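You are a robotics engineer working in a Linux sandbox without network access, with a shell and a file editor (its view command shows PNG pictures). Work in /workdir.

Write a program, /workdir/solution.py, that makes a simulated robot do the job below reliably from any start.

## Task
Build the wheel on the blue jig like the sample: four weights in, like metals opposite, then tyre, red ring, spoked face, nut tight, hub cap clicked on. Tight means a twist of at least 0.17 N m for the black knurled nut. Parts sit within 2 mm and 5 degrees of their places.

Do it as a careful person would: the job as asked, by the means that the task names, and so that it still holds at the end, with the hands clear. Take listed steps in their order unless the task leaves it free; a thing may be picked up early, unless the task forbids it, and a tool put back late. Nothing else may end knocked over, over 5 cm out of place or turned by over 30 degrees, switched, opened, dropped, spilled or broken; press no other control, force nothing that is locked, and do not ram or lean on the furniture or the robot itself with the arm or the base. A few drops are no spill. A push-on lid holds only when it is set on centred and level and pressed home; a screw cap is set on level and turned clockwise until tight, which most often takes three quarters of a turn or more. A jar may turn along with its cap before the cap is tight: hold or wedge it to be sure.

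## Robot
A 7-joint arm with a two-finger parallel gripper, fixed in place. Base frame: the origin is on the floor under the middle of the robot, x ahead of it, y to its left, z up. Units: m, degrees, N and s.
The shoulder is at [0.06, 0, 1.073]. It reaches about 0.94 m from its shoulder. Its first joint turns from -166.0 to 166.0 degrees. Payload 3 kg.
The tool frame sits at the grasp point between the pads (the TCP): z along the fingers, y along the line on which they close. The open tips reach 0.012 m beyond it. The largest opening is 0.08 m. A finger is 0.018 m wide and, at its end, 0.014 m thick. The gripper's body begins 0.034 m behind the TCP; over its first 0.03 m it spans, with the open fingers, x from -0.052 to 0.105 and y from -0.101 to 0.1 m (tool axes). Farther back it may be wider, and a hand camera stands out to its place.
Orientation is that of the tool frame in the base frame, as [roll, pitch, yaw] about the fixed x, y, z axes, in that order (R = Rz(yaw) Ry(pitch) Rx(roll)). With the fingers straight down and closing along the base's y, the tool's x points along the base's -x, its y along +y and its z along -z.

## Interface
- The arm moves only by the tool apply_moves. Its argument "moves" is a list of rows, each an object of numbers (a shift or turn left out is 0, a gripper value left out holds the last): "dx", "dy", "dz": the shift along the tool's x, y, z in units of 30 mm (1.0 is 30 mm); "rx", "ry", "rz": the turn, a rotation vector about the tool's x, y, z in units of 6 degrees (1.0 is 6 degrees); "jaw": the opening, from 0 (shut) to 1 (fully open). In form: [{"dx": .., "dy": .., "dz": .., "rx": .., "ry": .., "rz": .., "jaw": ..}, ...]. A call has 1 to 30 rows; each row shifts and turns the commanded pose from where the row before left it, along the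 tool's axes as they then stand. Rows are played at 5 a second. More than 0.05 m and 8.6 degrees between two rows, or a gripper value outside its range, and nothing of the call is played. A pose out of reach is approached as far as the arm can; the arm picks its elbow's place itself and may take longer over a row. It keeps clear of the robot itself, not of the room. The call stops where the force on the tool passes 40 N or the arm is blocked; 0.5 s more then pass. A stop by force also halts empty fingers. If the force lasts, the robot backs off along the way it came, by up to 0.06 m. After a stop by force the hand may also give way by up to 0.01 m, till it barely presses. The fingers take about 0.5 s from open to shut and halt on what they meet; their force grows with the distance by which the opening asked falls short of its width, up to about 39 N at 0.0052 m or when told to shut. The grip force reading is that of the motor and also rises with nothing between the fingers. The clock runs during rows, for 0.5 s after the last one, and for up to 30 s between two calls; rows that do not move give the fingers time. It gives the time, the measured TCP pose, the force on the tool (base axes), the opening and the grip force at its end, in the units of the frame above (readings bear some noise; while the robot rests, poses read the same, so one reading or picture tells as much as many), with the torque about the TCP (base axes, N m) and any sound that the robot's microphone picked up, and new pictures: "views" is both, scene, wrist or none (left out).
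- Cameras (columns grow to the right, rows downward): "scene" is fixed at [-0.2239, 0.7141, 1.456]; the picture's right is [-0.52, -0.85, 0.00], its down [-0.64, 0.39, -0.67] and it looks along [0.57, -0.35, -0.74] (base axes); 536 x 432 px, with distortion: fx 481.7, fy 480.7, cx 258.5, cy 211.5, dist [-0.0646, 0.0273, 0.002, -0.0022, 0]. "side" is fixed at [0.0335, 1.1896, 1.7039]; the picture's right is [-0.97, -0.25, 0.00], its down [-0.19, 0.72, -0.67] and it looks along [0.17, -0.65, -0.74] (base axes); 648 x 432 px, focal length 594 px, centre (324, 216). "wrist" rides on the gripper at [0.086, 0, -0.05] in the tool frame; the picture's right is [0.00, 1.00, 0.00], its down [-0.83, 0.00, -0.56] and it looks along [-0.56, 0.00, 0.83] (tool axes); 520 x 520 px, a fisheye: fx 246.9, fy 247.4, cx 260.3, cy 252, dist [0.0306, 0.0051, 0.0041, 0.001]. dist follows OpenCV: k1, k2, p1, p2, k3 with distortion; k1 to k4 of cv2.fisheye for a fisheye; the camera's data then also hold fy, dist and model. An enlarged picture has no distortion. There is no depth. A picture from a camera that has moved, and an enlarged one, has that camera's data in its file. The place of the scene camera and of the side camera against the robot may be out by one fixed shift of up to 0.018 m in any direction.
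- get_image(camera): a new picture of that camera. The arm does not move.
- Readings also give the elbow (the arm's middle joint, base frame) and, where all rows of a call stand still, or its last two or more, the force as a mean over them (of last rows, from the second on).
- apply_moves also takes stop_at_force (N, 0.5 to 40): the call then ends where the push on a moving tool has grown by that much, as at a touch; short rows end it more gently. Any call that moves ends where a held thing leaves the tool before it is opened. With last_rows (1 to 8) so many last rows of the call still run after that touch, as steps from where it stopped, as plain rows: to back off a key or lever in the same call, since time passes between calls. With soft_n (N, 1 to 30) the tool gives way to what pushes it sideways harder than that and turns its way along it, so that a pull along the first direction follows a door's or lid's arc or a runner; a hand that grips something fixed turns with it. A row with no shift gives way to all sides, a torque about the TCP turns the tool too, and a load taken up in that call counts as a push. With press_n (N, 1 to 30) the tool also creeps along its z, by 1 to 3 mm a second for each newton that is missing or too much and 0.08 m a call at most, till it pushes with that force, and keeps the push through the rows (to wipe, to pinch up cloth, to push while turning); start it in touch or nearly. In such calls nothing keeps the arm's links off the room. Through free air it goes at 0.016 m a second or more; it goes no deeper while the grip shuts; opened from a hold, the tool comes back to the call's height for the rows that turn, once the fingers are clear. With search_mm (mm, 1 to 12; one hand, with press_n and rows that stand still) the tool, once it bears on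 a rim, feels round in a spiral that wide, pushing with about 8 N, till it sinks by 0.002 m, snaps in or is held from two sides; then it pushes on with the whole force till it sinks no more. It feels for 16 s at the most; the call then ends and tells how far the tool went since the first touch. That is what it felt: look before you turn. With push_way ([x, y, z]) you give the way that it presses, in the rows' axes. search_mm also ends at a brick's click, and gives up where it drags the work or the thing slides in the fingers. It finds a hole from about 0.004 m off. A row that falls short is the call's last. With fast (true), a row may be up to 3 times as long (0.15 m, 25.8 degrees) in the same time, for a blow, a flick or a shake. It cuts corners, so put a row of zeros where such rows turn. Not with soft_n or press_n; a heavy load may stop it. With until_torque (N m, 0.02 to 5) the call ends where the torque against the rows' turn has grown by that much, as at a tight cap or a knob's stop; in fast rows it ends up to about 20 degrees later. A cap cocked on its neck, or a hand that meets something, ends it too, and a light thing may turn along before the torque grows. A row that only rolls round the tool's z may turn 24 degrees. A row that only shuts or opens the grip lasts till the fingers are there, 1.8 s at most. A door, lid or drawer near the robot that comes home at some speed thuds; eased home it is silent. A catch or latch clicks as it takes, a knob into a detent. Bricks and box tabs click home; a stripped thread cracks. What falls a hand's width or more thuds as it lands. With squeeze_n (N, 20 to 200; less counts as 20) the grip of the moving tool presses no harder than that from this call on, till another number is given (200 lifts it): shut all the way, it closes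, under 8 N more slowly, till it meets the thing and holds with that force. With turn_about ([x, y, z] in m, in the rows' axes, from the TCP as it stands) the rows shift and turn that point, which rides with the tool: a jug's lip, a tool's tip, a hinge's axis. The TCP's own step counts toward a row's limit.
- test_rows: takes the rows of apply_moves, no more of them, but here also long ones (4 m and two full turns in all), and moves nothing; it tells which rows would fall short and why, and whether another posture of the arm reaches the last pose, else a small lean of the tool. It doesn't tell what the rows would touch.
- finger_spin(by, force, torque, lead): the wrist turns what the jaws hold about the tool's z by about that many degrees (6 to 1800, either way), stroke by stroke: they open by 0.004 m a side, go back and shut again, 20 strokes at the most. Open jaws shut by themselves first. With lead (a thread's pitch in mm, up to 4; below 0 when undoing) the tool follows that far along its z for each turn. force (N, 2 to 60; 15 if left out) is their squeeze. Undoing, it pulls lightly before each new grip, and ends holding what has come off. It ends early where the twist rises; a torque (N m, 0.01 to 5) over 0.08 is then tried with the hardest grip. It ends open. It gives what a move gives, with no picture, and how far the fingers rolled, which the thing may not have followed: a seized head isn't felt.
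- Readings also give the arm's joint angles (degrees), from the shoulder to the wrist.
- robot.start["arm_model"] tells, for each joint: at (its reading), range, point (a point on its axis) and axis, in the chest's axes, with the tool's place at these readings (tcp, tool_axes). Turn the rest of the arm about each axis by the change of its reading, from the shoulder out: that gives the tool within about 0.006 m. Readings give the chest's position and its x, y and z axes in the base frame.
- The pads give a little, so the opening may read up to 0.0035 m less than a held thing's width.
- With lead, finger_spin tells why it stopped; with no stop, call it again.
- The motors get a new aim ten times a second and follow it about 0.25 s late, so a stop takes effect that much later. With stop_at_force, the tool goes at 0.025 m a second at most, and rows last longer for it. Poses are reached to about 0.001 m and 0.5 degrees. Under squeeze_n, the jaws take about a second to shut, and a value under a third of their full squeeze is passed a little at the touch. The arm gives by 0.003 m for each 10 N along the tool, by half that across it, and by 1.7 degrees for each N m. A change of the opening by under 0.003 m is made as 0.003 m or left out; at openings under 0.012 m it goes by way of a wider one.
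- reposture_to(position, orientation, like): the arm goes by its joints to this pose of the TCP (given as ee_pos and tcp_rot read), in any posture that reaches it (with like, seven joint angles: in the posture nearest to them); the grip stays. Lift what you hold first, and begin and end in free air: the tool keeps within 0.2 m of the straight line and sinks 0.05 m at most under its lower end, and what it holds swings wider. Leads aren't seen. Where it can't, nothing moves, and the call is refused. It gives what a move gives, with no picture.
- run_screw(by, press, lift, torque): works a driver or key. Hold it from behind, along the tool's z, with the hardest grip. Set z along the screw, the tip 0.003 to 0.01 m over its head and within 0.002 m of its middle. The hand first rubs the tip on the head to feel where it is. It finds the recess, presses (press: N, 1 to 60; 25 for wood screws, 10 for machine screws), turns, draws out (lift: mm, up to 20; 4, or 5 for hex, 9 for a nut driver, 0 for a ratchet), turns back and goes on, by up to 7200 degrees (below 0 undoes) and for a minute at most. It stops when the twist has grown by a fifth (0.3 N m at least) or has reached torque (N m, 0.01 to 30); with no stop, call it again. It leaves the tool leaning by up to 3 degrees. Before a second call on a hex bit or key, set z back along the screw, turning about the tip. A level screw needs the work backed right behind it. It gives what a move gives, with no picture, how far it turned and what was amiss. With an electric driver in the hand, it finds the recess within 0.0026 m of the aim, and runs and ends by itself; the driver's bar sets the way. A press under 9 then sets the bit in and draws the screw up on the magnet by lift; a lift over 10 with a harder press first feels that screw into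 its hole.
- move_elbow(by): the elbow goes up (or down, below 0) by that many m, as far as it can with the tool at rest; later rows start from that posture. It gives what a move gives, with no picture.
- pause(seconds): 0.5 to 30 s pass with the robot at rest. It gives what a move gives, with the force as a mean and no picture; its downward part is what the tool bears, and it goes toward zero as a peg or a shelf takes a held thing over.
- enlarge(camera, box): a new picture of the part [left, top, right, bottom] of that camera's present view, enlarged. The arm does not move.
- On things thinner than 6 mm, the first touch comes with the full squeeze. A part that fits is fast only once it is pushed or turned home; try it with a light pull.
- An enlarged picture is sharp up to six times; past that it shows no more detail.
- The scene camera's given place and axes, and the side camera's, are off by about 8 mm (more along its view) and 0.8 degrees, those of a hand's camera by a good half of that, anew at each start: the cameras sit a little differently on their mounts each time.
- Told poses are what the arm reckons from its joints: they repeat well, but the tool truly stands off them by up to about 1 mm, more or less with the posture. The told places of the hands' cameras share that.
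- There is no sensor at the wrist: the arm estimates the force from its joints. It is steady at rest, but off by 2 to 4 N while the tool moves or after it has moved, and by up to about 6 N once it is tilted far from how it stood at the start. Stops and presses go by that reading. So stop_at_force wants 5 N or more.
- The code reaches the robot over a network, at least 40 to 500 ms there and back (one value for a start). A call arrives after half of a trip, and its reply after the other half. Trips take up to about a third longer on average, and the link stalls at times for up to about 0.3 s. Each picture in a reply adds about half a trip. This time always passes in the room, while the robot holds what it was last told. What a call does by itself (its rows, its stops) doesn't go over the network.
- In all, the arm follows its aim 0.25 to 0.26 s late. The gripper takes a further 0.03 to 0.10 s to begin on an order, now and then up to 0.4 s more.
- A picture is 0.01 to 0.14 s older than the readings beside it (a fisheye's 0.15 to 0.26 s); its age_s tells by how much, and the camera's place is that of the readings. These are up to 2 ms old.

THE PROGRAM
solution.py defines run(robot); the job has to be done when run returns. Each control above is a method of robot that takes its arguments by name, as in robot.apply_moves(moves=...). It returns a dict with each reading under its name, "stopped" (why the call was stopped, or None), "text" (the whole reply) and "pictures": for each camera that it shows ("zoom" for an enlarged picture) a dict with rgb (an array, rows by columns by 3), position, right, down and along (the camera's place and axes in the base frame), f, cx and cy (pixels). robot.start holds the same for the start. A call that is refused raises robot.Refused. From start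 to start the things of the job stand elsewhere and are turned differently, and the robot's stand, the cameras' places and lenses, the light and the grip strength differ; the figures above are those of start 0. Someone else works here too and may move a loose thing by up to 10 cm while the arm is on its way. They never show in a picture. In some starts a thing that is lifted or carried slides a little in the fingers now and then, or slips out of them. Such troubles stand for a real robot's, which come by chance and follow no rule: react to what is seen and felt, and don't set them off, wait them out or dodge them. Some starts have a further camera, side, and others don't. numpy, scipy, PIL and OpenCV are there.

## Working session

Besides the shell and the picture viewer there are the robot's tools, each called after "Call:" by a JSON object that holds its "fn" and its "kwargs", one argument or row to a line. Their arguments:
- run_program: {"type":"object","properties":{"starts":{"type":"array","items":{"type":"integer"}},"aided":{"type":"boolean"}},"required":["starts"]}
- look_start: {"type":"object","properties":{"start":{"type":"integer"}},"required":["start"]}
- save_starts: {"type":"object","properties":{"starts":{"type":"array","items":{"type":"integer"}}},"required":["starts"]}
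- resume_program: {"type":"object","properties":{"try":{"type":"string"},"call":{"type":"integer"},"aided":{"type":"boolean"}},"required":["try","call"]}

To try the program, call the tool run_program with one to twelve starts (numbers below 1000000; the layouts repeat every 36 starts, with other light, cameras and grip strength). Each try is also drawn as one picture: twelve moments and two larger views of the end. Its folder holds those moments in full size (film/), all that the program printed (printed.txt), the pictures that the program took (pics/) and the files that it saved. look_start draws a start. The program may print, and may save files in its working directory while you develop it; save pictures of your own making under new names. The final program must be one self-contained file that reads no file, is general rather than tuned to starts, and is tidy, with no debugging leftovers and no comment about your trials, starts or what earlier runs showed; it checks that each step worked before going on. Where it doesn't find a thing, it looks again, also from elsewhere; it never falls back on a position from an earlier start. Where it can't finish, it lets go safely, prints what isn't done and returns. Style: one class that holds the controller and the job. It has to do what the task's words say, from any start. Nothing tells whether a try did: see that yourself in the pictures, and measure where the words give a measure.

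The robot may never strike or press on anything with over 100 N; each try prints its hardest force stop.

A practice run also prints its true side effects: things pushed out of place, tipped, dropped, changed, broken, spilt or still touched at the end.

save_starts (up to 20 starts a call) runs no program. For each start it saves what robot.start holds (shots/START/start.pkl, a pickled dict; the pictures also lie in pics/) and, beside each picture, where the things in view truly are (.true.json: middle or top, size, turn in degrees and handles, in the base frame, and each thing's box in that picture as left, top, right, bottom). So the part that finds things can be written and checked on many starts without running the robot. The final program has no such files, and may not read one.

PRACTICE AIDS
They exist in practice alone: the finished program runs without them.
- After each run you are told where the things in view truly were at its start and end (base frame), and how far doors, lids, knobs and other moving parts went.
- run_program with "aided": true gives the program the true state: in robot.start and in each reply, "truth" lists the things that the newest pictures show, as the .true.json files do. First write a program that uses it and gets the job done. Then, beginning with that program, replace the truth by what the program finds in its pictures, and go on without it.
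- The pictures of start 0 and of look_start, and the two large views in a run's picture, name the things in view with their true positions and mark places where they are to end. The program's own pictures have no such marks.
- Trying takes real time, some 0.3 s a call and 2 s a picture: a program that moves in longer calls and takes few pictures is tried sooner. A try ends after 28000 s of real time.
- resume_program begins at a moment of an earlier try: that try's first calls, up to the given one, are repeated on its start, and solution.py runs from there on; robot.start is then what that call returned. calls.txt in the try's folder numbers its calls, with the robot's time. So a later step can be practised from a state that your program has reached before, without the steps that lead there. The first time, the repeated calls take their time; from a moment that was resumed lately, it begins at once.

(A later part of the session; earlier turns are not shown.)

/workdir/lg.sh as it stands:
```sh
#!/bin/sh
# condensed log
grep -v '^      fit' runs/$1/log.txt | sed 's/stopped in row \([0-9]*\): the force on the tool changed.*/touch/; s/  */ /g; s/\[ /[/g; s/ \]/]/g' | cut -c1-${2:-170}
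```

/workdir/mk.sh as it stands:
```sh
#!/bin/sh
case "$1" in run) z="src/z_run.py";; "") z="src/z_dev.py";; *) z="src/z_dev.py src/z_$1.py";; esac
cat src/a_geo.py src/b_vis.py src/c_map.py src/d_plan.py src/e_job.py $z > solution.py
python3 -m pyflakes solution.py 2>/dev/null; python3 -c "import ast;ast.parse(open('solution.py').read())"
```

Call:
{"fn": "run_program", "kwargs": {
  "starts": [2016,2019,2022,2025,2028,2031,2034,2037,2040,2043,2046,2049]
}}

```text
start 2016: the program ran to its end; ended at 521 s after 321 calls; force stops 0; side effects: none; picture: runs/074_start2016/film.png
truly, at the start (base frame, m): brass wheel weight middle [0.173, 0.458, 0.763], turned -21.0 degrees; brass wheel weight middle [0.138, 0.459, 0.763], turned -23.0 degrees; steel wheel weight middle [0.09, 0.588, 0.763], turned 64.0 degrees; steel wheel weight middle [0.076, 0.662, 0.763], turned -133.0 degrees; knobbly crawler tyre middle [0.269, 0.558, 0.768], turned 152.0 degrees; red bead ring middle [0.124, 0.526, 0.754], turned 13.0 degrees; spoked wheel face middle [0.149, 0.605, 0.754], turned 4.0 degrees; black knurled nut middle [0.396, 0.509, 0.757], turned 124.0 degrees; yellow hub cap middle [0.43, 0.441, 0.755], turned -138.0 degrees
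truly, at the end (base frame, m): brass wheel weight middle [0.412, 0.62, 0.794], turned -34.0 degrees; brass wheel weight middle [0.379, 0.619, 0.794], turned -47.0 degrees; steel wheel weight middle [0.395, 0.636, 0.794], turned -63.0 degrees; steel wheel weight middle [0.396, 0.604, 0.794], turned 100.0 degrees; knobbly crawler tyre middle [0.395, 0.62, 0.794], turned 149.0 degrees; red bead ring middle [0.395, 0.619, 0.812], turned -2.0 degrees; spoked wheel face middle [0.396, 0.62, 0.816], turned -16.0 degrees; black knurled nut middle [0.395, 0.62, 0.827], turned 102.0 degrees; yellow hub cap middle [0.395, 0.62, 0.836], turned -124.0 degrees; grey rim barrel middle [0.395, 0.62, 0.799], turned 2.0 degrees; wooden weight block middle [0.257, 0.658, 0.756], turned 0.0 degrees; sample sign middle [0.56, 0.575, 0.763], turned 0.0 degrees; finished sample wheel middle [0.56, 0.67, 0.788], turned 0.0 degrees; steel parts dish middle [0.28, 0.785, 0.771], turned 0.0 degrees; parts scale tare button middle [0.555, 0.784, 0.769], slid to -0.0 (shut 0.0, open 0.002); parts scale middle [0.5, 0.87, 0.759], turned 0.0 degrees
truly, parts that move: top amber parts case right latch turns from 0 (shut) to 90 (open) degrees: -0 at the start, -0 to -0 on the way, -0 at the end; middle amber parts case right latch turns from 0 (shut) to 90 (open) degrees: -0 at the start, -0 to -0 on the way, -0 at the end; parts scale tare button slides from 0 (shut) to 2 (open) mm: -0 at the start, -0 to -0 on the way, -0 at the end
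Trying again: the red ring sits badly in the fingers
The wheel is built.

start 2019: the program ran to its end; ended at 558 s after 373 calls; force stops 0; side effects: none; picture: runs/074_start2019/film.png
truly, at the start (base frame, m): brass wheel weight middle [0.213, 0.805, 0.763], turned 95.0 degrees; brass wheel weight middle [0.174, 0.676, 0.763], turned 172.0 degrees; steel wheel weight middle [0.312, 0.485, 0.763], turned 60.0 degrees; steel wheel weight middle [0.146, 0.583, 0.763], turned 63.0 degrees; knobbly crawler tyre middle [0.325, 0.584, 0.768], turned -4.0 degrees; red bead ring middle [0.218, 0.549, 0.754], turned 19.0 degrees; spoked wheel face middle [0.076, 0.602, 0.754], turned 109.0 degrees; black knurled nut middle [0.233, 0.624, 0.757], turned 157.0 degrees; yellow hub cap middle [0.61, 0.543, 0.755], turned 55.0 degrees
truly, at the end (base frame, m): brass wheel weight middle [0.461, 0.67, 0.794], turned 81.0 degrees; brass wheel weight middle [0.429, 0.67, 0.794], turned 153.0 degrees; steel wheel weight middle [0.444, 0.686, 0.794], turned -34.0 degrees; steel wheel weight middle [0.445, 0.654, 0.794], turned -43.0 degrees; knobbly crawler tyre middle [0.444, 0.67, 0.794], turned -10.0 degrees; red bead ring middle [0.444, 0.67, 0.812], turned 8.0 degrees; spoked wheel face middle [0.444, 0.67, 0.816], turned 80.0 degrees; black knurled nut middle [0.445, 0.67, 0.827], turned 50.0 degrees; yellow hub cap middle [0.445, 0.67, 0.836], turned 72.0 degrees; grey rim barrel middle [0.445, 0.67, 0.799], turned 2.0 degrees; wooden weight block middle [0.307, 0.708, 0.756], turned 0.0 degrees; sample sign middle [0.61, 0.625, 0.763], turned 0.0 degrees; finished sample wheel middle [0.61, 0.72, 0.788], turned 0.0 degrees; steel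 parts dish middle [0.33, 0.835, 0.771], turned 0.0 degrees; parts scale tare button middle [0.605, 0.834, 0.769], slid to -0.0 (shut 0.0, open 0.002); parts scale middle [0.55, 0.92, 0.759], turned 0.0 degrees
truly, parts that move: brake knob turns from -120 (shut) to 120 (open) degrees: -0 at the start, -0 to -0 on the way, -0 at the end; parts scale tare button slides from 0 (shut) to 2 (open) mm: -0 at the start, -0 to -0 on the way, -0 at the end; servo spline turns from -60 (shut) to 60 (open) degrees: -0 at the start, -0 to -0 on the way, -0 at the end
Trying again: the brass weight slipped out of the fingers
Trying again: the fingers didn't close on the brass weight
The wheel is built.

start 2022: the program ran to its end; ended at 721 s after 442 calls; force stops 0; side effects: none; picture: runs/074_start2022/film.png
truly, at the start (base frame, m): brass wheel weight middle [0.043, 0.732, 0.763], turned 5.0 degrees; brass wheel weight middle [0.201, 0.483, 0.763], turned -30.0 degrees; steel wheel weight middle [0.227, 0.681, 0.756], turned -176.0 degrees; steel wheel weight middle [0.259, 0.489, 0.763], turned 69.0 degrees; knobbly crawler tyre middle [0.274, 0.568, 0.768], turned 2.0 degrees; red bead ring middle [0.083, 0.65, 0.754], turned -140.0 degrees; spoked wheel face middle [0.173, 0.558, 0.754], turned -16.0 degrees; black knurled nut middle [0.168, 0.803, 0.757], turned 101.0 degrees; yellow hub cap middle [0.511, 0.552, 0.755], turned -109.0 degrees; grey rim barrel middle [0.395, 0.67, 0.799], turned 0.0 degrees; wooden weight block middle [0.25, 0.722, 0.756], turned -3.0 degrees
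truly, at the end (base frame, m): brass wheel weight middle [0.379, 0.671, 0.794], turned -14.0 degrees; brass wheel weight middle [0.411, 0.67, 0.794], turned 136.0 degrees; steel wheel weight middle [0.395, 0.655, 0.794], turned -138.0 degrees; steel wheel weight middle [0.396, 0.686, 0.794], turned -46.0 degrees; knobbly crawler tyre middle [0.395, 0.67, 0.794], turned -6.0 degrees; red bead ring middle [0.396, 0.67, 0.812], turned -167.0 degrees; spoked wheel face middle [0.396, 0.67, 0.816], turned -34.0 degrees; black knurled nut middle [0.395, 0.67, 0.827], turned 39.0 degrees; yellow hub cap middle [0.395, 0.67, 0.836], turned -94.0 degrees; grey rim barrel middle [0.395, 0.67, 0.799], turned -1.0 degrees; wooden weight block middle [0.249, 0.726, 0.756], turned -1.0 degrees; sample sign middle [0.56, 0.625, 0.763], turned 0.0 degrees; finished sample wheel middle [0.56, 0.72, 0.788], turned 0.0 degrees; steel parts dish middle [0.28, 0.835, 0.771], turned 0.0 degrees; parts scale tare button middle [0.555, 0.834, 0.769], slid to -0.0 (shut 0.0, open 0.002); parts scale middle [0.5, 0.92, 0.759], turned 0.0 degrees
truly, parts that move: brake knob turns from -120 (shut) to 120 (open) degrees: -0 at the start, -0 to -0 on the way, -0 at the end; throttle rate knob turns from -120 (shut) to 120 (open) degrees: -0 at the start, -0 to -0 on the way, -0 at the end; parts scale tare button slides from 0 (shut) to 2 (open) mm: -0 at the start, -0 to -0 on the way, -0 at the end
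Trying again: the brass weight slipped out of the fingers
Trying again: the arm didn't get where it was sent
Trying again: the nut slipped out of the fingers
Trying again: the hand met something beside the nut
Trying again: the hand met something beside the nut
The wheel is built.

start 2025: the program ran to its end; ended at 476 s after 325 calls; force stops 0; side effects: none; picture: runs/074_start2025/film.png
truly, at the start (base frame, m): brass wheel weight middle [0.288, 0.684, 0.763], turned 67.0 degrees; brass wheel weight middle [0.14, 0.593, 0.763], turned -170.0 degrees; steel wheel weight middle [0.199, 0.542, 0.763], turned 127.0 degrees; steel wheel weight middle [0.264, 0.655, 0.763], turned 100.0 degrees; knobbly crawler tyre middle [0.281, 0.568, 0.768], turned -2.0 degrees; red bead ring middle [0.014, 0.59, 0.754], turned -39.0 degrees; spoked wheel face middle [0.135, 0.669, 0.754], turned 22.0 degrees; black knurled nut middle [0.485, 0.616, 0.757], turned 148.0 degrees; yellow hub cap middle [0.368, 0.502, 0.755], turned 4.0 degrees
truly, at the end (base frame, m): brass wheel weight middle [0.411, 0.67, 0.794], turned 33.0 degrees; brass wheel weight middle [0.379, 0.67, 0.794], turned 166.0 degrees; steel wheel weight middle [0.395, 0.654, 0.794], turned 26.0 degrees; steel wheel weight middle [0.395, 0.686, 0.794], turned -4.0 degrees; knobbly crawler tyre middle [0.395, 0.67, 0.794], turned -5.0 degrees; red bead ring middle [0.395, 0.67, 0.812], turned -75.0 degrees; spoked wheel face middle [0.395, 0.67, 0.816], turned 2.0 degrees; black knurled nut middle [0.395, 0.67, 0.827], turned 80.0 degrees; yellow hub cap middle [0.395, 0.67, 0.836], turned 8.0 degrees; grey rim barrel middle [0.395, 0.67, 0.799], turned 0.0 degrees;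 wooden weight block middle [0.257, 0.708, 0.756], turned 0.0 degrees; sample sign middle [0.56, 0.625, 0.763], turned 0.0 degrees; finished sample wheel middle [0.56, 0.72, 0.788], turned 0.0 degrees; steel parts dish middle [0.28, 0.835, 0.771], turned 0.0 degrees; parts scale tare button middle [0.555, 0.834, 0.769], slid to -0.0 (shut 0.0, open 0.002); parts scale middle [0.5, 0.92, 0.759], turned 0.0 degrees
truly, parts that move: brake knob turns from -120 (shut) to 120 (open) degrees: -0 at the start, -0 to -0 on the way, -0 at the end; parts scale tare button slides from 0 (shut) to 2 (open) mm: -0 at the start, -0 to -0 on the way, -0 at the end
Trying again: the tyre is no longer where it was
The wheel is built.

start 2028: the program ran to its end; ended at 475 s after 329 calls; force stops 0; side effects: none; picture: runs/074_start2028/film.png
truly, at the start (base frame, m): brass wheel weight middle [0.262, 0.41, 0.763], turned 54.0 degrees; brass wheel weight middle [0.135, 0.408, 0.763], turned -114.0 degrees; steel wheel weight middle [0.274, 0.608, 0.767], turned 0.0 degrees; steel wheel weight middle [0.208, 0.639, 0.763], turned -12.0 degrees; knobbly crawler tyre middle [0.285, 0.509, 0.768], turned 16.0 degrees; red bead ring middle [0.12, 0.599, 0.754], turned -59.0 degrees; spoked wheel face middle [0.068, 0.468, 0.754], turned 18.0 degrees; black knurled nut middle [0.492, 0.465, 0.757], turned -114.0 degrees; yellow hub cap middle [0.483, 0.595, 0.755], turned 5.0 degrees; wooden weight block middle [0.257, 0.608, 0.756], turned 0.0 degrees; fresh cell middle [0.098, 0.7, 0.759], turned 0.0 degrees; fresh cell middle [0.079, 0.7, 0.759], turned 0.0 degrees; fresh cell middle [0.06, 0.7, 0.759], turned 0.0 degrees; fresh cell middle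 [0.041, 0.7, 0.759], turned 0.0 degrees; cell tray middle [0.07, 0.7, 0.759], turned 0.0 degrees; grey rim barrel middle [0.395, 0.57, 0.799], turned 0.0 degrees
truly, at the end (base frame, m): brass wheel weight middle [0.411, 0.571, 0.794], turned 58.0 degrees; brass wheel weight middle [0.379, 0.57, 0.794], turned -131.0 degrees; steel wheel weight middle [0.394, 0.586, 0.794], turned -126.0 degrees; steel wheel weight middle [0.395, 0.554, 0.794], turned -17.0 degrees; knobbly crawler tyre middle [0.395, 0.57, 0.794], turned -8.0 degrees; red bead ring middle [0.395, 0.57, 0.812], turned -93.0 degrees; spoked wheel face middle [0.395, 0.57, 0.816], turned -10.0 degrees; black knurled nut middle [0.395, 0.57, 0.827], turned -161.0 degrees; yellow hub cap middle [0.395, 0.57, 0.836], turned 136.0 degrees; grey rim barrel middle [0.395, 0.57, 0.799], turned 1.0 degrees; wooden weight block middle [0.257, 0.608, 0.756], turned 0.0 degrees; sample sign middle [0.56, 0.525, 0.763], turned 0.0 degrees; finished sample wheel middle [0.56, 0.62, 0.788], turned 0.0 degrees; steel parts dish middle [0.28, 0.735, 0.771], turned 0.0 degrees; parts scale tare button middle [0.555, 0.734, 0.769], slid to -0.0 (shut 0.0, open 0.002); parts scale middle [0.5, 0.82, 0.759], turned 0.0 degrees
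truly, parts that move: top amber parts case right latch turns from 0 (shut) to 90 (open) degrees: -0 at the start, -0 to -0 on the way, -0 at the end; middle amber parts case right latch turns from 0 (shut) to 90 (open) degrees: -0 at the start, -0 to -0 on the way, -0 at the end; parts scale tare button slides from 0 (shut) to 2 (open) mm: -0 at the start, -0 to -0 on the way, -0 at the end
Trying again: the tyre is no longer where it was
The wheel is built.

start 2031: the program ran to its end; ended at 612 s after 336 calls; force stops 0; side effects: none; picture: runs/074_start2031/film.png
truly, at the start (base frame, m): brass wheel weight middle [0.146, 0.585, 0.763], turned 89.0 degrees; brass wheel weight middle [0.138, 0.677, 0.763], turned -11.0 degrees; steel wheel weight middle [0.266, 0.507, 0.763], turned 3.0 degrees; steel wheel weight middle [0.309, 0.503, 0.763], turned 68.0 degrees; knobbly crawler tyre middle [0.303, 0.608, 0.768], turned 179.0 degrees; red bead ring middle [0.096, 0.532, 0.754], turned -96.0 degrees; spoked wheel face middle [0.213, 0.658, 0.754], turned 0.0 degrees; black knurled nut middle [0.22, 0.53, 0.757], turned 21.0 degrees; yellow hub cap middle [0.528, 0.587, 0.755], turned 25.0 degrees
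truly, at the end (base frame, m): brass wheel weight middle [0.46, 0.67, 0.794], turned 74.0 degrees; brass wheel weight middle [0.429, 0.67, 0.794], turned -34.0 degrees; steel wheel weight middle [0.445, 0.655, 0.794], turned -92.0 degrees; steel wheel weight middle [0.445, 0.686, 0.794], turned -21.0 degrees; knobbly crawler tyre middle [0.444, 0.67, 0.794], turned 171.0 degrees; red bead ring middle [0.444, 0.671, 0.812], turned -122.0 degrees; spoked wheel face middle [0.444, 0.671, 0.816], turned -12.0 degrees; black knurled nut middle [0.445, 0.67, 0.827], turned -36.0 degrees; yellow hub cap middle [0.445, 0.67, 0.836], turned 35.0 degrees; grey rim barrel middle [0.445, 0.67, 0.799], turned 0.0 degrees; wooden weight block middle [0.307, 0.708, 0.756], turned 0.0 degrees; sample sign middle [0.61, 0.625, 0.763], turned 0.0 degrees; finished sample wheel middle [0.61, 0.72, 0.788], turned 0.0 degrees; steel parts dish middle [0.33, 0.835, 0.771], turned 0.0 degrees; parts scale tare button middle [0.605, 0.834, 0.769], slid to -0.0 (shut 0.0, open 0.002); parts scale middle [0.55, 0.92, 0.759], turned 0.0 degrees
truly, parts that move: brake knob turns from -120 (shut) to 120 (open) degrees: -0 at the start, -0 to -0 on the way, -0 at the end; parts scale tare button slides from 0 (shut) to 2 (open) mm: -0 at the start, -0 to -0 on the way, -0 at the end
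The wheel is built.

start 2034: the program ran to its end; ended at 472 s after 326 calls; force stops 0; side effects: none; picture: runs/074_start2034/film.png
truly, at the start (base frame, m): brass wheel weight middle [0.301, 0.6, 0.763], turned -98.0 degrees; brass wheel weight middle [0.23, 0.584, 0.763], turned -145.0 degrees; steel wheel weight middle [0.283, 0.688, 0.763], turned 117.0 degrees; steel wheel weight middle [0.308, 0.658, 0.767], turned 0.0 degrees; knobbly crawler tyre middle [0.286, 0.486, 0.768], turned 35.0 degrees; red bead ring middle [0.008, 0.587, 0.754], turned -65.0 degrees; spoked wheel face middle [0.111, 0.615, 0.754], turned 52.0 degrees; black knurled nut middle [0.123, 0.535, 0.757], turned 113.0 degrees; yellow hub cap middle [0.477, 0.601, 0.755], turned 78.0 degrees; grey rim barrel middle [0.395, 0.62, 0.799], turned 0.0 degrees; sample sign middle [0.56, 0.575, 0.763], turned 0.0 degrees
truly, at the end (base frame, m): brass wheel weight middle [0.411, 0.62, 0.794], turned -91.0 degrees; brass wheel weight middle [0.379, 0.62, 0.794], turned -161.0 degrees; steel wheel weight middle [0.395, 0.604, 0.794], turned 51.0 degrees; steel wheel weight middle [0.395, 0.636, 0.794], turned -48.0 degrees; knobbly crawler tyre middle [0.395, 0.62, 0.794], turned 29.0 degrees; red bead ring middle [0.395, 0.619, 0.812], turned -103.0 degrees; spoked wheel face middle [0.395, 0.619, 0.816], turned 25.0 degrees; black knurled nut middle [0.395, 0.62, 0.827], turned 34.0 degrees; yellow hub cap middle [0.395, 0.62, 0.836], turned -122.0 degrees; grey rim barrel middle [0.395, 0.62, 0.799], turned 0.0 degrees; wooden weight block middle [0.257, 0.658, 0.756], turned 0.0 degrees; sample sign middle [0.56, 0.575, 0.763], turned 0.0 degrees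; finished sample wheel middle [0.56, 0.67, 0.788], turned 0.0 degrees; steel parts dish middle [0.281, 0.788, 0.771], turned 0.0 degrees; parts scale tare button middle [0.555, 0.784, 0.769], slid to -0.0 (shut 0.0, open 0.002); parts scale middle [0.5, 0.87, 0.759], turned 0.0 degrees
truly, parts that move: steering rate knob turns from -120 (shut) to 120 (open) degrees: -0 at the start, -0 to -0 on the way, -0 at the end; brake knob turns from -120 (shut) to 120 (open) degrees: -0 at the start, -0 to -0 on the way, -0 at the end; top amber parts case right latch turns from 0 (shut) to 90 (open) degrees: -0 at the start, -0 to -0 on the way, -0 at the end; middle amber parts case right latch turns from 0 (shut) to 90 (open) degrees: -0 at the start, -0 to -0 on the way, -0 at the end; parts scale tare button slides from 0 (shut) to 2 (open) mm: -0 at the start, -0 to -0 on the way, -0 at the end
Trying again: the hand met something beside the steel weight
The wheel is built.

start 2037: the program ran to its end; ended at 581 s after 382 calls; force stops 0; side effects: none; picture: runs/074_start2037/film.png
truly, at the start (base frame, m): brass wheel weight middle [0.207, 0.568, 0.763], turned -10.0 degrees; brass wheel weight middle [0.114, 0.632, 0.763], turned 2.0 degrees; steel wheel weight middle [0.141, 0.732, 0.763], turned 58.0 degrees; steel wheel weight middle [0.183, 0.599, 0.763], turned 50.0 degrees; knobbly crawler tyre middle [0.299, 0.588, 0.768], turned 47.0 degrees; red bead ring middle [0.041, 0.656, 0.754], turned 153.0 degrees; spoked wheel face middle [0.184, 0.678, 0.754], turned -178.0 degrees; black knurled nut middle [0.083, 0.741, 0.757], turned 103.0 degrees; yellow hub cap middle [0.481, 0.717, 0.755], turned 16.0 degrees
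truly, at the end (base frame, m): brass wheel weight middle [0.41, 0.72, 0.794], turned -23.0 degrees; brass wheel weight middle [0.379, 0.72, 0.794], turned -22.0 degrees; steel wheel weight middle [0.394, 0.705, 0.794], turned -55.0 degrees; steel wheel weight middle [0.395, 0.736, 0.794], turned 113.0 degrees; knobbly crawler tyre middle [0.394, 0.72, 0.794], turned 41.0 degrees; red bead ring middle [0.394, 0.72, 0.812], turned 108.0 degrees; spoked wheel face middle [0.394, 0.72, 0.816], turned -165.0 degrees; black knurled nut middle [0.395, 0.72, 0.827], turned 26.0 degrees; yellow hub cap middle [0.395, 0.72, 0.836], turned 48.0 degrees; grey rim barrel middle [0.395, 0.72, 0.799], turned -1.0 degrees; wooden weight block middle [0.257, 0.758, 0.756], turned 0.0 degrees; sample sign middle [0.56, 0.675, 0.763], turned 0.0 degrees; finished sample wheel middle [0.56, 0.77, 0.788], turned 0.0 degrees; steel parts dish middle [0.28, 0.885, 0.771], turned 0.0 degrees; parts scale tare button middle [0.555, 0.884, 0.769], slid to -0.0 (shut 0.0, open 0.002); parts scale middle [0.5, 0.97, 0.759], turned 0.0 degrees
truly, parts that move: brake knob turns from -120 (shut) to 120 (open) degrees: -0 at the start, -0 to -0 on the way, -0 at the end; throttle rate knob turns from -120 (shut) to 120 (open) degrees: -0 at the start, -0 to -0 on the way, -0 at the end; steering rate knob turns from -120 (shut) to 120 (open) degrees: -0 at the start, -0 to -0 on the way, -0 at the end; parts scale tare button slides from 0 (shut) to 2 (open) mm: -0 at the start, -0 to -0 on the way, -0 at the end
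Trying again: the hub cap is no longer where it was
Trying again: the nut slipped out of the fingers
The wheel is built.

start 2040: the program ran to its end; ended at 573 s after 323 calls; force stops 0; side effects: none; picture: runs/074_start2040/film.png
truly, at the start (base frame, m): brass wheel weight middle [0.174, 0.577, 0.763], turned 126.0 degrees; brass wheel weight middle [0.18, 0.489, 0.763], turned -146.0 degrees; steel wheel weight middle [0.066, 0.59, 0.763], turned 142.0 degrees; steel wheel weight middle [0.088, 0.669, 0.763], turned -162.0 degrees; knobbly crawler tyre middle [0.269, 0.556, 0.768], turned -94.0 degrees; red bead ring middle [0.115, 0.506, 0.754], turned 158.0 degrees; spoked wheel face middle [0.159, 0.632, 0.754], turned -163.0 degrees; black knurled nut middle [0.116, 0.567, 0.757], turned 80.0 degrees; yellow hub cap middle [0.429, 0.778, 0.755], turned 147.0 degrees; wooden weight block middle [0.257, 0.708, 0.756], turned 0.0 degrees; grey rim barrel middle [0.395, 0.67, 0.799], turned 0.0 degrees; fresh cell middle [0.098, 0.8, 0.759], turned 0.0 degrees; fresh cell middle [0.079, 0.8, 0.759], turned 0.0 degrees
truly, at the end (base frame, m): brass wheel weight middle [0.41, 0.67, 0.794], turned 115.0 degrees; brass wheel weight middle [0.379, 0.67, 0.794], turned -158.0 degrees; steel wheel weight middle [0.394, 0.654, 0.794], turned 22.0 degrees; steel wheel weight middle [0.394, 0.686, 0.794], turned 85.0 degrees; knobbly crawler tyre middle [0.394, 0.67, 0.794], turned -99.0 degrees; red bead ring middle [0.394, 0.67, 0.812], turned 133.0 degrees; spoked wheel face middle [0.395, 0.67, 0.816], turned 177.0 degrees; black knurled nut middle [0.395, 0.67, 0.827], turned -12.0 degrees; yellow hub cap middle [0.395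, 0.67, 0.836], turned -137.0 degrees; grey rim barrel middle [0.395, 0.67, 0.799], turned 0.0 degrees; wooden weight block middle [0.257, 0.708, 0.756], turned 0.0 degrees; sample sign middle [0.56, 0.625, 0.763], turned 0.0 degrees; finished sample wheel middle [0.56, 0.72, 0.788], turned 0.0 degrees; steel parts dish middle [0.28, 0.835, 0.771], turned 0.0 degrees; parts scale tare button middle [0.555, 0.834, 0.769], slid to -0.0 (shut 0.0, open 0.002); parts scale middle [0.5, 0.92, 0.759], turned 0.0 degrees
truly, parts that move: brake knob turns from -120 (shut) to 120 (open) degrees: -0 at the start, -0 to -0 on the way, -0 at the end; parts scale tare button slides from 0 (shut) to 2 (open) mm: -0 at the start, -0 to -0 on the way, -0 at the end
The wheel is built.

start 2043: the program ran to its end; ended at 664 s after 371 calls; force stops 0; side effects: none; picture: runs/074_start2043/film.png
truly, at the start (base frame, m): brass wheel weight middle [0.312, 0.684, 0.763], turned 133.0 degrees; brass wheel weight middle [0.346, 0.623, 0.763], turned -21.0 degrees; steel wheel weight middle [0.381, 0.709, 0.763], turned 151.0 degrees; steel wheel weight middle [0.458, 0.758, 0.767], turned 0.0 degrees; knobbly crawler tyre middle [0.421, 0.629, 0.768], turned 5.0 degrees; red bead ring middle [0.273, 0.574, 0.754], turned -64.0 degrees; spoked wheel face middle [0.288, 0.749, 0.754], turned 60.0 degrees; black knurled nut middle [0.235, 0.68, 0.757], turned -94.0 degrees; yellow hub cap middle [0.374, 0.542, 0.755], turned -100.0 degrees; brake knob middle [-0.074, 0.866, 0.909], turned to -0.0 degrees (shut -120.0, open 120.0)
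truly, at the end (base frame, m): brass wheel weight middle [0.529, 0.72, 0.794], turned 130.0 degrees; brass wheel weight middle [0.561, 0.72, 0.794], turned -3.0 degrees; steel wheel weight middle [0.545, 0.704, 0.794], turned -146.0 degrees; steel wheel weight middle [0.545, 0.736, 0.794], turned 46.0 degrees; knobbly crawler tyre middle [0.545, 0.72, 0.794], turned 16.0 degrees; red bead ring middle [0.545, 0.72, 0.812], turned -19.0 degrees; spoked wheel face middle [0.545, 0.72, 0.816], turned 71.0 degrees; black knurled nut middle [0.545, 0.72, 0.827], turned -115.0 degrees; yellow hub cap middle [0.545, 0.72, 0.836], turned -48.0 degrees; grey rim barrel middle [0.545, 0.72, 0.799], turned 1.0 degrees; wooden weight block middle [0.407, 0.758, 0.756], turned 0.0 degrees; sample sign middle [0.71, 0.675, 0.763], turned 0.0 degrees; finished sample wheel middle [0.71, 0.77, 0.788], turned 0.0 degrees; steel parts dish middle [0.43, 0.885, 0.771], turned 0.0 degrees; parts scale tare button middle [0.705, 0.884, 0.769], slid to -0.0 (shut 0.0, open 0.002); fresh cell middle [0.248, 0.85, 0.759], turned 0.0 degrees
truly, parts that move: brake knob turns from -120 (shut) to 120 (open) degrees: -0 at the start, -0 to -0 on the way, -0 at the end; throttle rate knob turns from -120 (shut) to 120 (open) degrees: -0 at the start, -0 to -0 on the way, -0 at the end; steering rate knob turns from -120 (shut) to 120 (open) degrees: -0 at the start, -0 to -0 on the way, -0 at the end; throttle trim knob turns from -120 (shut) to 120 (open) degrees: -0 at the start, -0 to -0 on the way, -0 at the end; steering trim knob turns from -120 (shut) to 120 (open) degrees: -0 at the start, -0 to -0 on the way, -0 at the end; parts scale tare button slides from 0 (shut) to 2 (open)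 mm: -0 at the start, -0 to -0 on the way, -0 at the end
The wheel is built.

start 2046: the program ran to its end; ended at 500 s after 334 calls; force stops 0; side effects: none; picture: runs/074_start2046/film.png
truly, at the start (base frame, m): brass wheel weight middle [0.435, 0.366, 0.763], turned -51.0 degrees; brass wheel weight middle [0.483, 0.223, 0.763], turned -14.0 degrees; steel wheel weight middle [0.512, 0.104, 0.763], turned 15.0 degrees; steel wheel weight middle [0.405, 0.34, 0.763], turned -136.0 degrees; knobbly crawler tyre middle [0.57, 0.192, 0.768], turned -61.0 degrees; red bead ring middle [0.476, 0.318, 0.754], turned -93.0 degrees; spoked wheel face middle [0.527, 0.4, 0.754], turned -42.0 degrees; black knurled nut middle [0.654, 0.109, 0.757], turned 105.0 degrees; yellow hub cap middle [0.4, 0.275, 0.755], turned -149.0 degrees; grey rim barrel middle [0.718, 0.159, 0.799], turned -45.0 degrees
truly, at the end (base frame, m): brass wheel weight middle [0.707, 0.17, 0.794], turned -72.0 degrees; brass wheel weight middle [0.729, 0.148, 0.794], turned -17.0 degrees; steel wheel weight middle [0.729, 0.17, 0.794], turned -70.0 degrees; steel wheel weight middle [0.707, 0.148, 0.794], turned 106.0 degrees; knobbly crawler tyre middle [0.718, 0.159, 0.794], turned -60.0 degrees; red bead ring middle [0.718, 0.159, 0.812], turned -119.0 degrees; spoked wheel face middle [0.718, 0.159, 0.816], turned -93.0 degrees; black knurled nut middle [0.718, 0.159, 0.827], turned -1.0 degrees; yellow hub cap middle [0.718, 0.159, 0.836], turned -176.0 degrees; grey rim barrel middle [0.718, 0.159, 0.799], turned -45.0 degrees; wooden weight block middle [0.647, 0.284, 0.756], turned -45.0 degrees; sample sign middle [0.803, 0.011, 0.763], turned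 -45.0 degrees; finished sample wheel middle [0.87, 0.078, 0.788], turned -45.0 degrees; steel parts dish middle [0.753, 0.357, 0.771], turned -45.0 degrees; parts scale tare button middle [0.947, 0.162, 0.769], slid to -0.0 (shut 0.0, open 0.002); parts scale middle [0.969, 0.262, 0.759], turned -45.0 degrees
truly, parts that move: top amber parts case right latch turns from 0 (shut) to 90 (open) degrees: -0 at the start, -0 to -0 on the way, -0 at the end; middle amber parts case right latch turns from 0 (shut) to 90 (open) degrees: -0 at the start, -0 to -0 on the way, -0 at the end; parts scale tare button slides from 0 (shut) to 2 (open) mm: -0 at the start, -0 to -0 on the way, -0 at the end
Trying again: the tyre is no longer where it was
The wheel is built.

start 2049: the program ran to its end; ended at 536 s after 331 calls; force stops 0; side effects: none; picture: runs/074_start2049/film.png
truly, at the start (base frame, m): brass wheel weight middle [0.324, 0.597, 0.763], turned 53.0 degrees; brass wheel weight middle [0.323, 0.682, 0.763], turned -128.0 degrees; steel wheel weight middle [0.273, 0.664, 0.763], turned -25.0 degrees; steel wheel weight middle [0.429, 0.686, 0.763], turned -45.0 degrees; knobbly crawler tyre middle [0.438, 0.544, 0.768], turned 1.0 degrees; red bead ring middle [0.259, 0.485, 0.754], turned -112.0 degrees; spoked wheel face middle [0.266, 0.609, 0.754], turned 173.0 degrees; black knurled nut middle [0.559, 0.727, 0.757], turned -89.0 degrees; yellow hub cap middle [0.357, 0.519, 0.755], turned -81.0 degrees
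truly, at the end (base frame, m): brass wheel weight middle [0.529, 0.62, 0.794], turned 46.0 degrees; brass wheel weight middle [0.561, 0.62, 0.794], turned -138.0 degrees; steel wheel weight middle [0.545, 0.604, 0.794], turned -133.0 degrees; steel wheel weight middle [0.545, 0.636, 0.794], turned -40.0 degrees; knobbly crawler tyre middle [0.546, 0.62, 0.794], turned -3.0 degrees; red bead ring middle [0.545, 0.62, 0.812], turned -132.0 degrees; spoked wheel face middle [0.545, 0.62, 0.816], turned 152.0 degrees; black knurled nut middle [0.545, 0.62, 0.827], turned 138.0 degrees; yellow hub cap middle [0.545, 0.62, 0.836], turned -92.0 degrees; grey rim barrel middle [0.545, 0.62, 0.799], turned 0.0 degrees; wooden weight block middle [0.407, 0.658, 0.756], turned 0.0 degrees; sample sign middle [0.71, 0.575, 0.763], turned 0.0 degrees; finished sample wheel middle [0.71, 0.67, 0.788], turned 0.0 degrees; steel parts dish middle [0.43, 0.785, 0.771], turned 0.0 degrees; parts scale tare button middle [0.705, 0.784, 0.769], slid to -0.0 (shut 0.0, open 0.002); fresh cell middle [0.248, 0.75, 0.759], turned 0.0 degrees
truly, parts that move: brake knob turns from -120 (shut) to 120 (open) degrees: -0 at the start, -0 to -0 on the way, -0 at the end; steering rate knob turns from -120 (shut) to 120 (open) degrees: -0 at the start, -0 to -0 on the way, -0 at the end; top amber parts case right latch turns from 0 (shut) to 90 (open) degrees: -0 at the start, -0 to -0 on the way, -0 at the end; middle amber parts case right latch turns from 0 (shut) to 90 (open) degrees: -0 at the start, -0 to -0 on the way, -0 at the end; parts scale tare button slides from 0 (shut) to 2 (open) mm: -0 at the start, -0 to -0 on the way, -0 at the end
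Trying again: the nut is no longer where it was
The wheel is built.
```

View /workdir/runs/074_start2022/film.png

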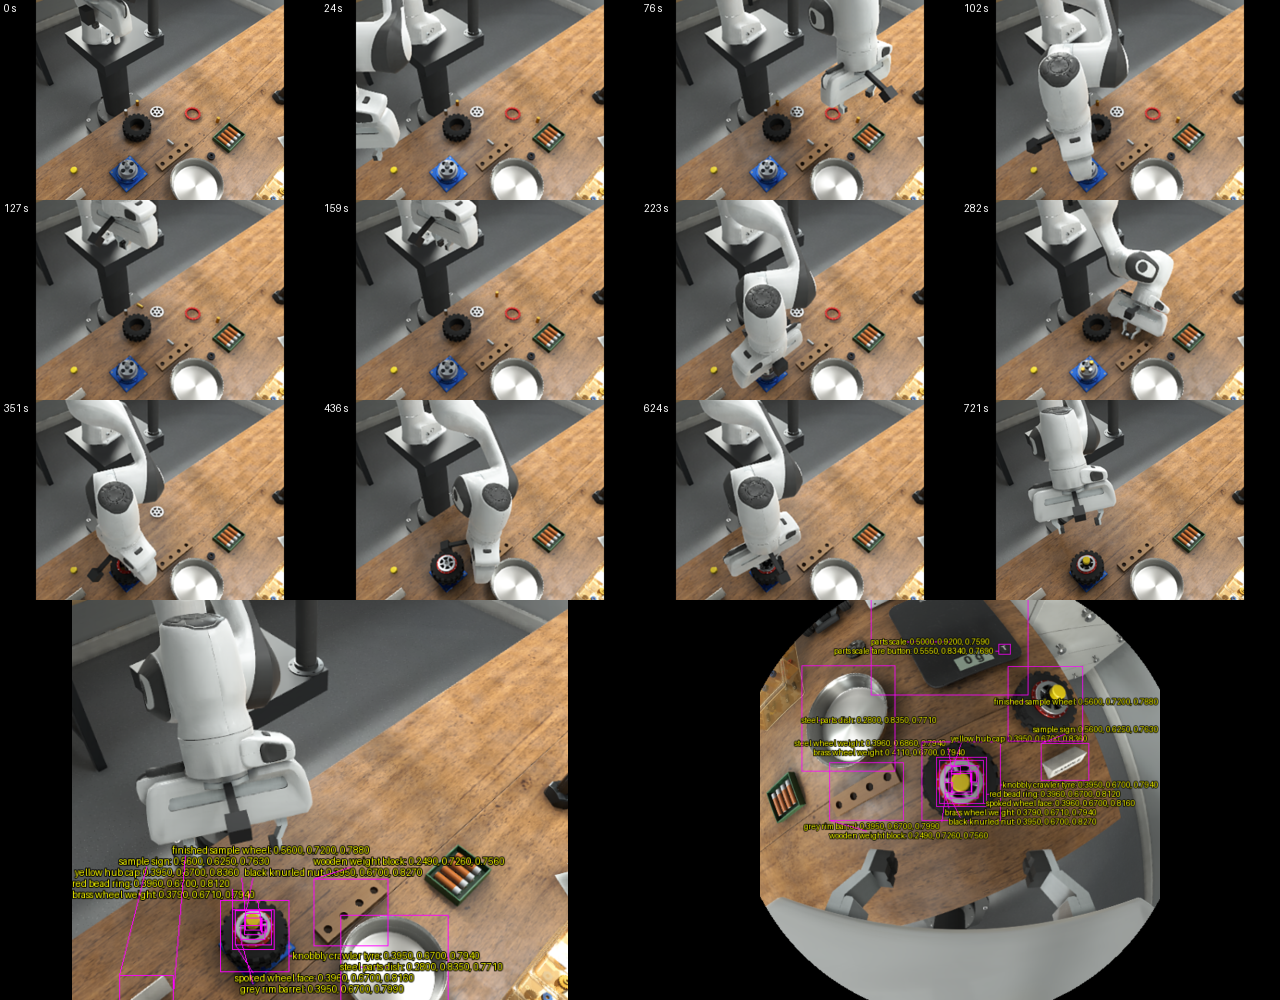

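```bash
cd /workdir; ls runs/074_start2022 runs/074_start2022/film; ls runs/074_start2022/pics | wc -l; cat src/z_nut.py; ls runs/074_start2022/pics | tail -12
```

```text
runs/074_start2022:
calls.txt
film
film.png
pics
printed.txt
solution.py

runs/074_start2022/film:
00_0s.png
01_24s.png
02_76s.png
03_102s.png
04_127s.png
05_159s.png
06_223s.png
07_282s.png
08_351s.png
09_436s.png
10_624s.png
11_721s.png
344

ANG = {}
def nut_angle(b):
    r = b.robot.r.get_image(camera='wrist'); g = {x['name'].split()[-1]: x for x in r['truth']}
    if 'nut' not in g or 'barrel' not in g: return None
    return g['barrel']['yaw'] - g['nut']['yaw'], (g['nut']['centre'][2] - g['barrel']['centre'][2]) / MM
_tw2 = WheelBuilder.twist
def tw2(self, poses, pace=1):
    if 'last' not in ANG:
        ANG['last'], z = nut_angle(self); ANG['sum'] = 0; ANG['fing'] = 0; ANG['sw'] = None; TW.append(f'z{z:.1f}')
    s0 = swing(self.tool); r = _tw2(self, poses, pace); ANG['fing'] += s0 - swing(self.tool); ANG['part'] = ANG.get('part', 0) + s0 - swing(self.tool)
    if len(poses) > 1 and (a := nut_angle(self)):
        d = (a[0] - ANG['last'] + 40) % 360 - 40; ANG['last'] = a[0]; ANG['sum'] += d
        TW.append(f"[{d:.0f}/{ANG['part']:.0f} S{ANG['sum']:.0f} z{a[1]:.1f}]"); ANG['part'] = 0
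    return r
WheelBuilder.twist = tw2
477_zoom.json
477_zoom.png
481_zoom.json
481_zoom.png
485_wrist.json
485_wrist.png
486_zoom.json
486_zoom.png
487_wrist.json
487_wrist.png
488_zoom.json
488_zoom.png
```

```bash
cd /workdir && awk '$2>100 && $2<200' runs/074_start2022/calls.txt | tr '\n' ';' | cut -c1-2500; cat mont.py | head -30; ls runs/074_start2022/pics | grep png | awk -F_ '$1>75 && $1<150' | tr '\n' ' '
```

```text
65 101.9 s apply_moves;66 102.2 s enlarge;67 104.5 s apply_moves;68 104.7 s enlarge;69 105.7 s apply_moves;70 106.5 s apply_moves;71 107.3 s apply_moves;72 108.2 s apply_moves;73 109.0 s apply_moves;74 110.4 s apply_moves;75 111.2 s apply_moves;76 112.0 s apply_moves;77 112.9 s apply_moves;78 113.7 s apply_moves;79 115.9 s apply_moves;80 116.1 s enlarge;81 118.8 s apply_moves;82 119.8 s apply_moves;83 120.7 s apply_moves;84 121.3 s apply_moves;85 122.3 s apply_moves;86 123.2 s apply_moves;87 124.8 s apply_moves;88 126.5 s reposture_to;89 128.4 s apply_moves;90 129.9 s apply_moves;91 131.6 s apply_moves;92 131.8 s enlarge;93 133.6 s apply_moves;94 133.7 s enlarge;95 138.5 s apply_moves;96 141.0 s apply_moves;97 142.0 s apply_moves;98 143.0 s apply_moves;99 147.2 s apply_moves;100 149.1 s apply_moves;101 149.3 s enlarge;102 152.4 s apply_moves;103 153.5 s apply_moves;104 154.3 s apply_moves;105 155.2 s apply_moves;106 156.8 s apply_moves;107 159.3 s reposture_to;108 161.7 s apply_moves;109 161.9 s enlarge;110 164.6 s apply_moves;111 165.6 s apply_moves;112 166.5 s apply_moves;113 169.8 s apply_moves;114 169.9 s enlarge;115 170.4 s enlarge;116 171.8 s apply_moves;117 172.7 s apply_moves;118 173.6 s apply_moves;119 173.8 s enlarge;120 175.4 s apply_moves;121 176.4 s apply_moves;122 177.3 s apply_moves;123 178.7 s apply_moves;124 178.9 s enlarge;125 181.4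 s apply_moves;126 181.7 s enlarge;127 183.1 s apply_moves;128 185.1 s apply_moves;129 186.3 s apply_moves;130 186.5 s enlarge;131 189.1 s apply_moves;132 190.2 s apply_moves;133 191.8 s apply_moves;134 195.4 s apply_moves;135 195.6 s enlarge;136 196.1 s enlarge;137 198.0 s apply_moves;138 198.9 s apply_moves;139 199.8 s apply_moves;140 199.9 s enlarge;
import sys, cv2, numpy as np
def mont(files,out,cols=3,size=None):
    ims=[]
    for f in files:
        im=cv2.imread(f) if isinstance(f,str) else f
        if size: im=cv2.resize(im,(size,int(size*im.shape[0]/im.shape[1])),interpolation=cv2.INTER_AREA if size<im.shape[1] else cv2.INTER_CUBIC)
        if isinstance(f,str): cv2.putText(im,f.split('/')[-1][:-4],(4,16),0,0.5,(0,255,255),1)
        ims.append(im)
    H=max(i.shape[0] for i in ims); W=max(i.shape[1] for i in ims)
    rows=(len(ims)+cols-1)//cols
    M=np.zeros((rows*H,cols*W,3),np.uint8)
    for k,im in enumerate(ims):
        M[k//cols*H:k//cols*H+im.shape[0],k%cols*W:k%cols*W+im.shape[1]]=im
    cv2.imwrite(out,M)
if __name__=='__main__':
    mont(sys.argv[4:],sys.argv[1],int(sys.argv[2]),int(sys.argv[3]) or None)
077_zoom.png 078_wrist.png 080_zoom.png 081_wrist.png 082_zoom.png 096_zoom.png 107_wrist.png 108_wrist.png 110_zoom.png 113_zoom.png 122_zoom.png 131_zoom.png 137_zoom.png 138_zoom.png 142_zoom.png 146_wrist.png 148_zoom.png 149_wrist.png 
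```

```bash
cd /workdir && cat src/z_verb.py src/z_vs.py; sh mk.sh && cat sm.sh
```

```text
def INJECT(s, name, k):
    r = getattr(s.r, name)(**k)
    if name != 'enlarge':
        t = r['text']; tool = Pose(np.array(r['ee_pos']), Rotation.from_euler("xyz", r["tcp_rot"], degrees=True).as_matrix())
        log('V', s.n, len(k.get('moves', [])), r['ee_pos'], r['tcp_rot'], f'sw {swing(tool):.0f}', r['joint_angles'] if 'joint_angles' in r else r['joint angles'], [l for l in t.split('\n') if not l.startswith(('clock', 'ee_pos', 'tcp_rot', 'ft_f', 'mean', 'torque', 'grip', 'joint', 'elbow', 'chest'))])
    return r
_tv = WheelBuilder.travel
def tv(self, goal, *a, **k):
    log('GOAL', goal.at, yaw_and_lean(goal.axes), swing(goal)); return _tv(self, goal, *a, **k)
WheelBuilder.travel = tv

def INJECT(s, name, k):
    r = getattr(s.r, name)(**k)
    if name != 'enlarge':
        t = r['text']; tool = Pose(np.array(r['ee_pos']), Rotation.from_euler("xyz", r["tcp_rot"], degrees=True).as_matrix())
        log('V', s.n, len(k.get('moves', [])), r['ee_pos'], r['tcp_rot'], f'sw {swing(tool):.0f}', r['joint_angles'] if 'joint_angles' in r else r['joint angles'], [l for l in t.split('\n') if not l.startswith(('clock', 'ee_pos', 'tcp_rot', 'ft_f', 'mean', 'torque', 'grip', 'joint', 'elbow', 'chest'))])
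    return r
_tv = WheelBuilder.travel
def tv(self, goal, *a, **k):
    log('GOAL', goal.at, yaw_and_lean(goal.axes), swing(goal)); return _tv(self, goal, *a, **k)
WheelBuilder.travel = tv
def only(self):
    try: self.persist(self.survey, tries=2)
    except RuntimeError as e: print(e)
WheelBuilder.build = only
#!/bin/sh
# one-run summary: only what is unusual
for d in runs/$1_*; do echo "== ${d#runs/} $(grep -h '^wheel' $d/log.txt | sed 's/  */ /g')"; sh lg.sh ${d#runs/} 400 | python3 -c "
import sys,re
last=None; out=[]; mx=0; cs=[]
for l in sys.stdin:
    l=l.rstrip()
    if l.startswith('FOUND'):
        v=[float(x) for x in re.search(r'\[(.*?)\]',l).group(1).split()]; t=float(re.search(r' t([\d.]+)',l).group(1))
        if max(map(abs,v))<1.3 and t<3: continue
    elif l.startswith(' plan'):
        m=re.search(r'cost (\d+)',l)
        if m and int(m.group(1))<20: continue
    elif l.startswith(' sight'):
        if float(l.split()[-1])>0.42 or ' 14 ->' in l: continue
    elif re.match(r'\d+s c\d+ > (fit_part|screw_down|put_down)',l) or l.startswith(('wheel','mount','stroke','twists',' screw_down -> True','PRINT The wheel is')): continue
    if l!=last: print(l[:${2:-125}])
    last=l
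" | head -${3:-14}; done
```

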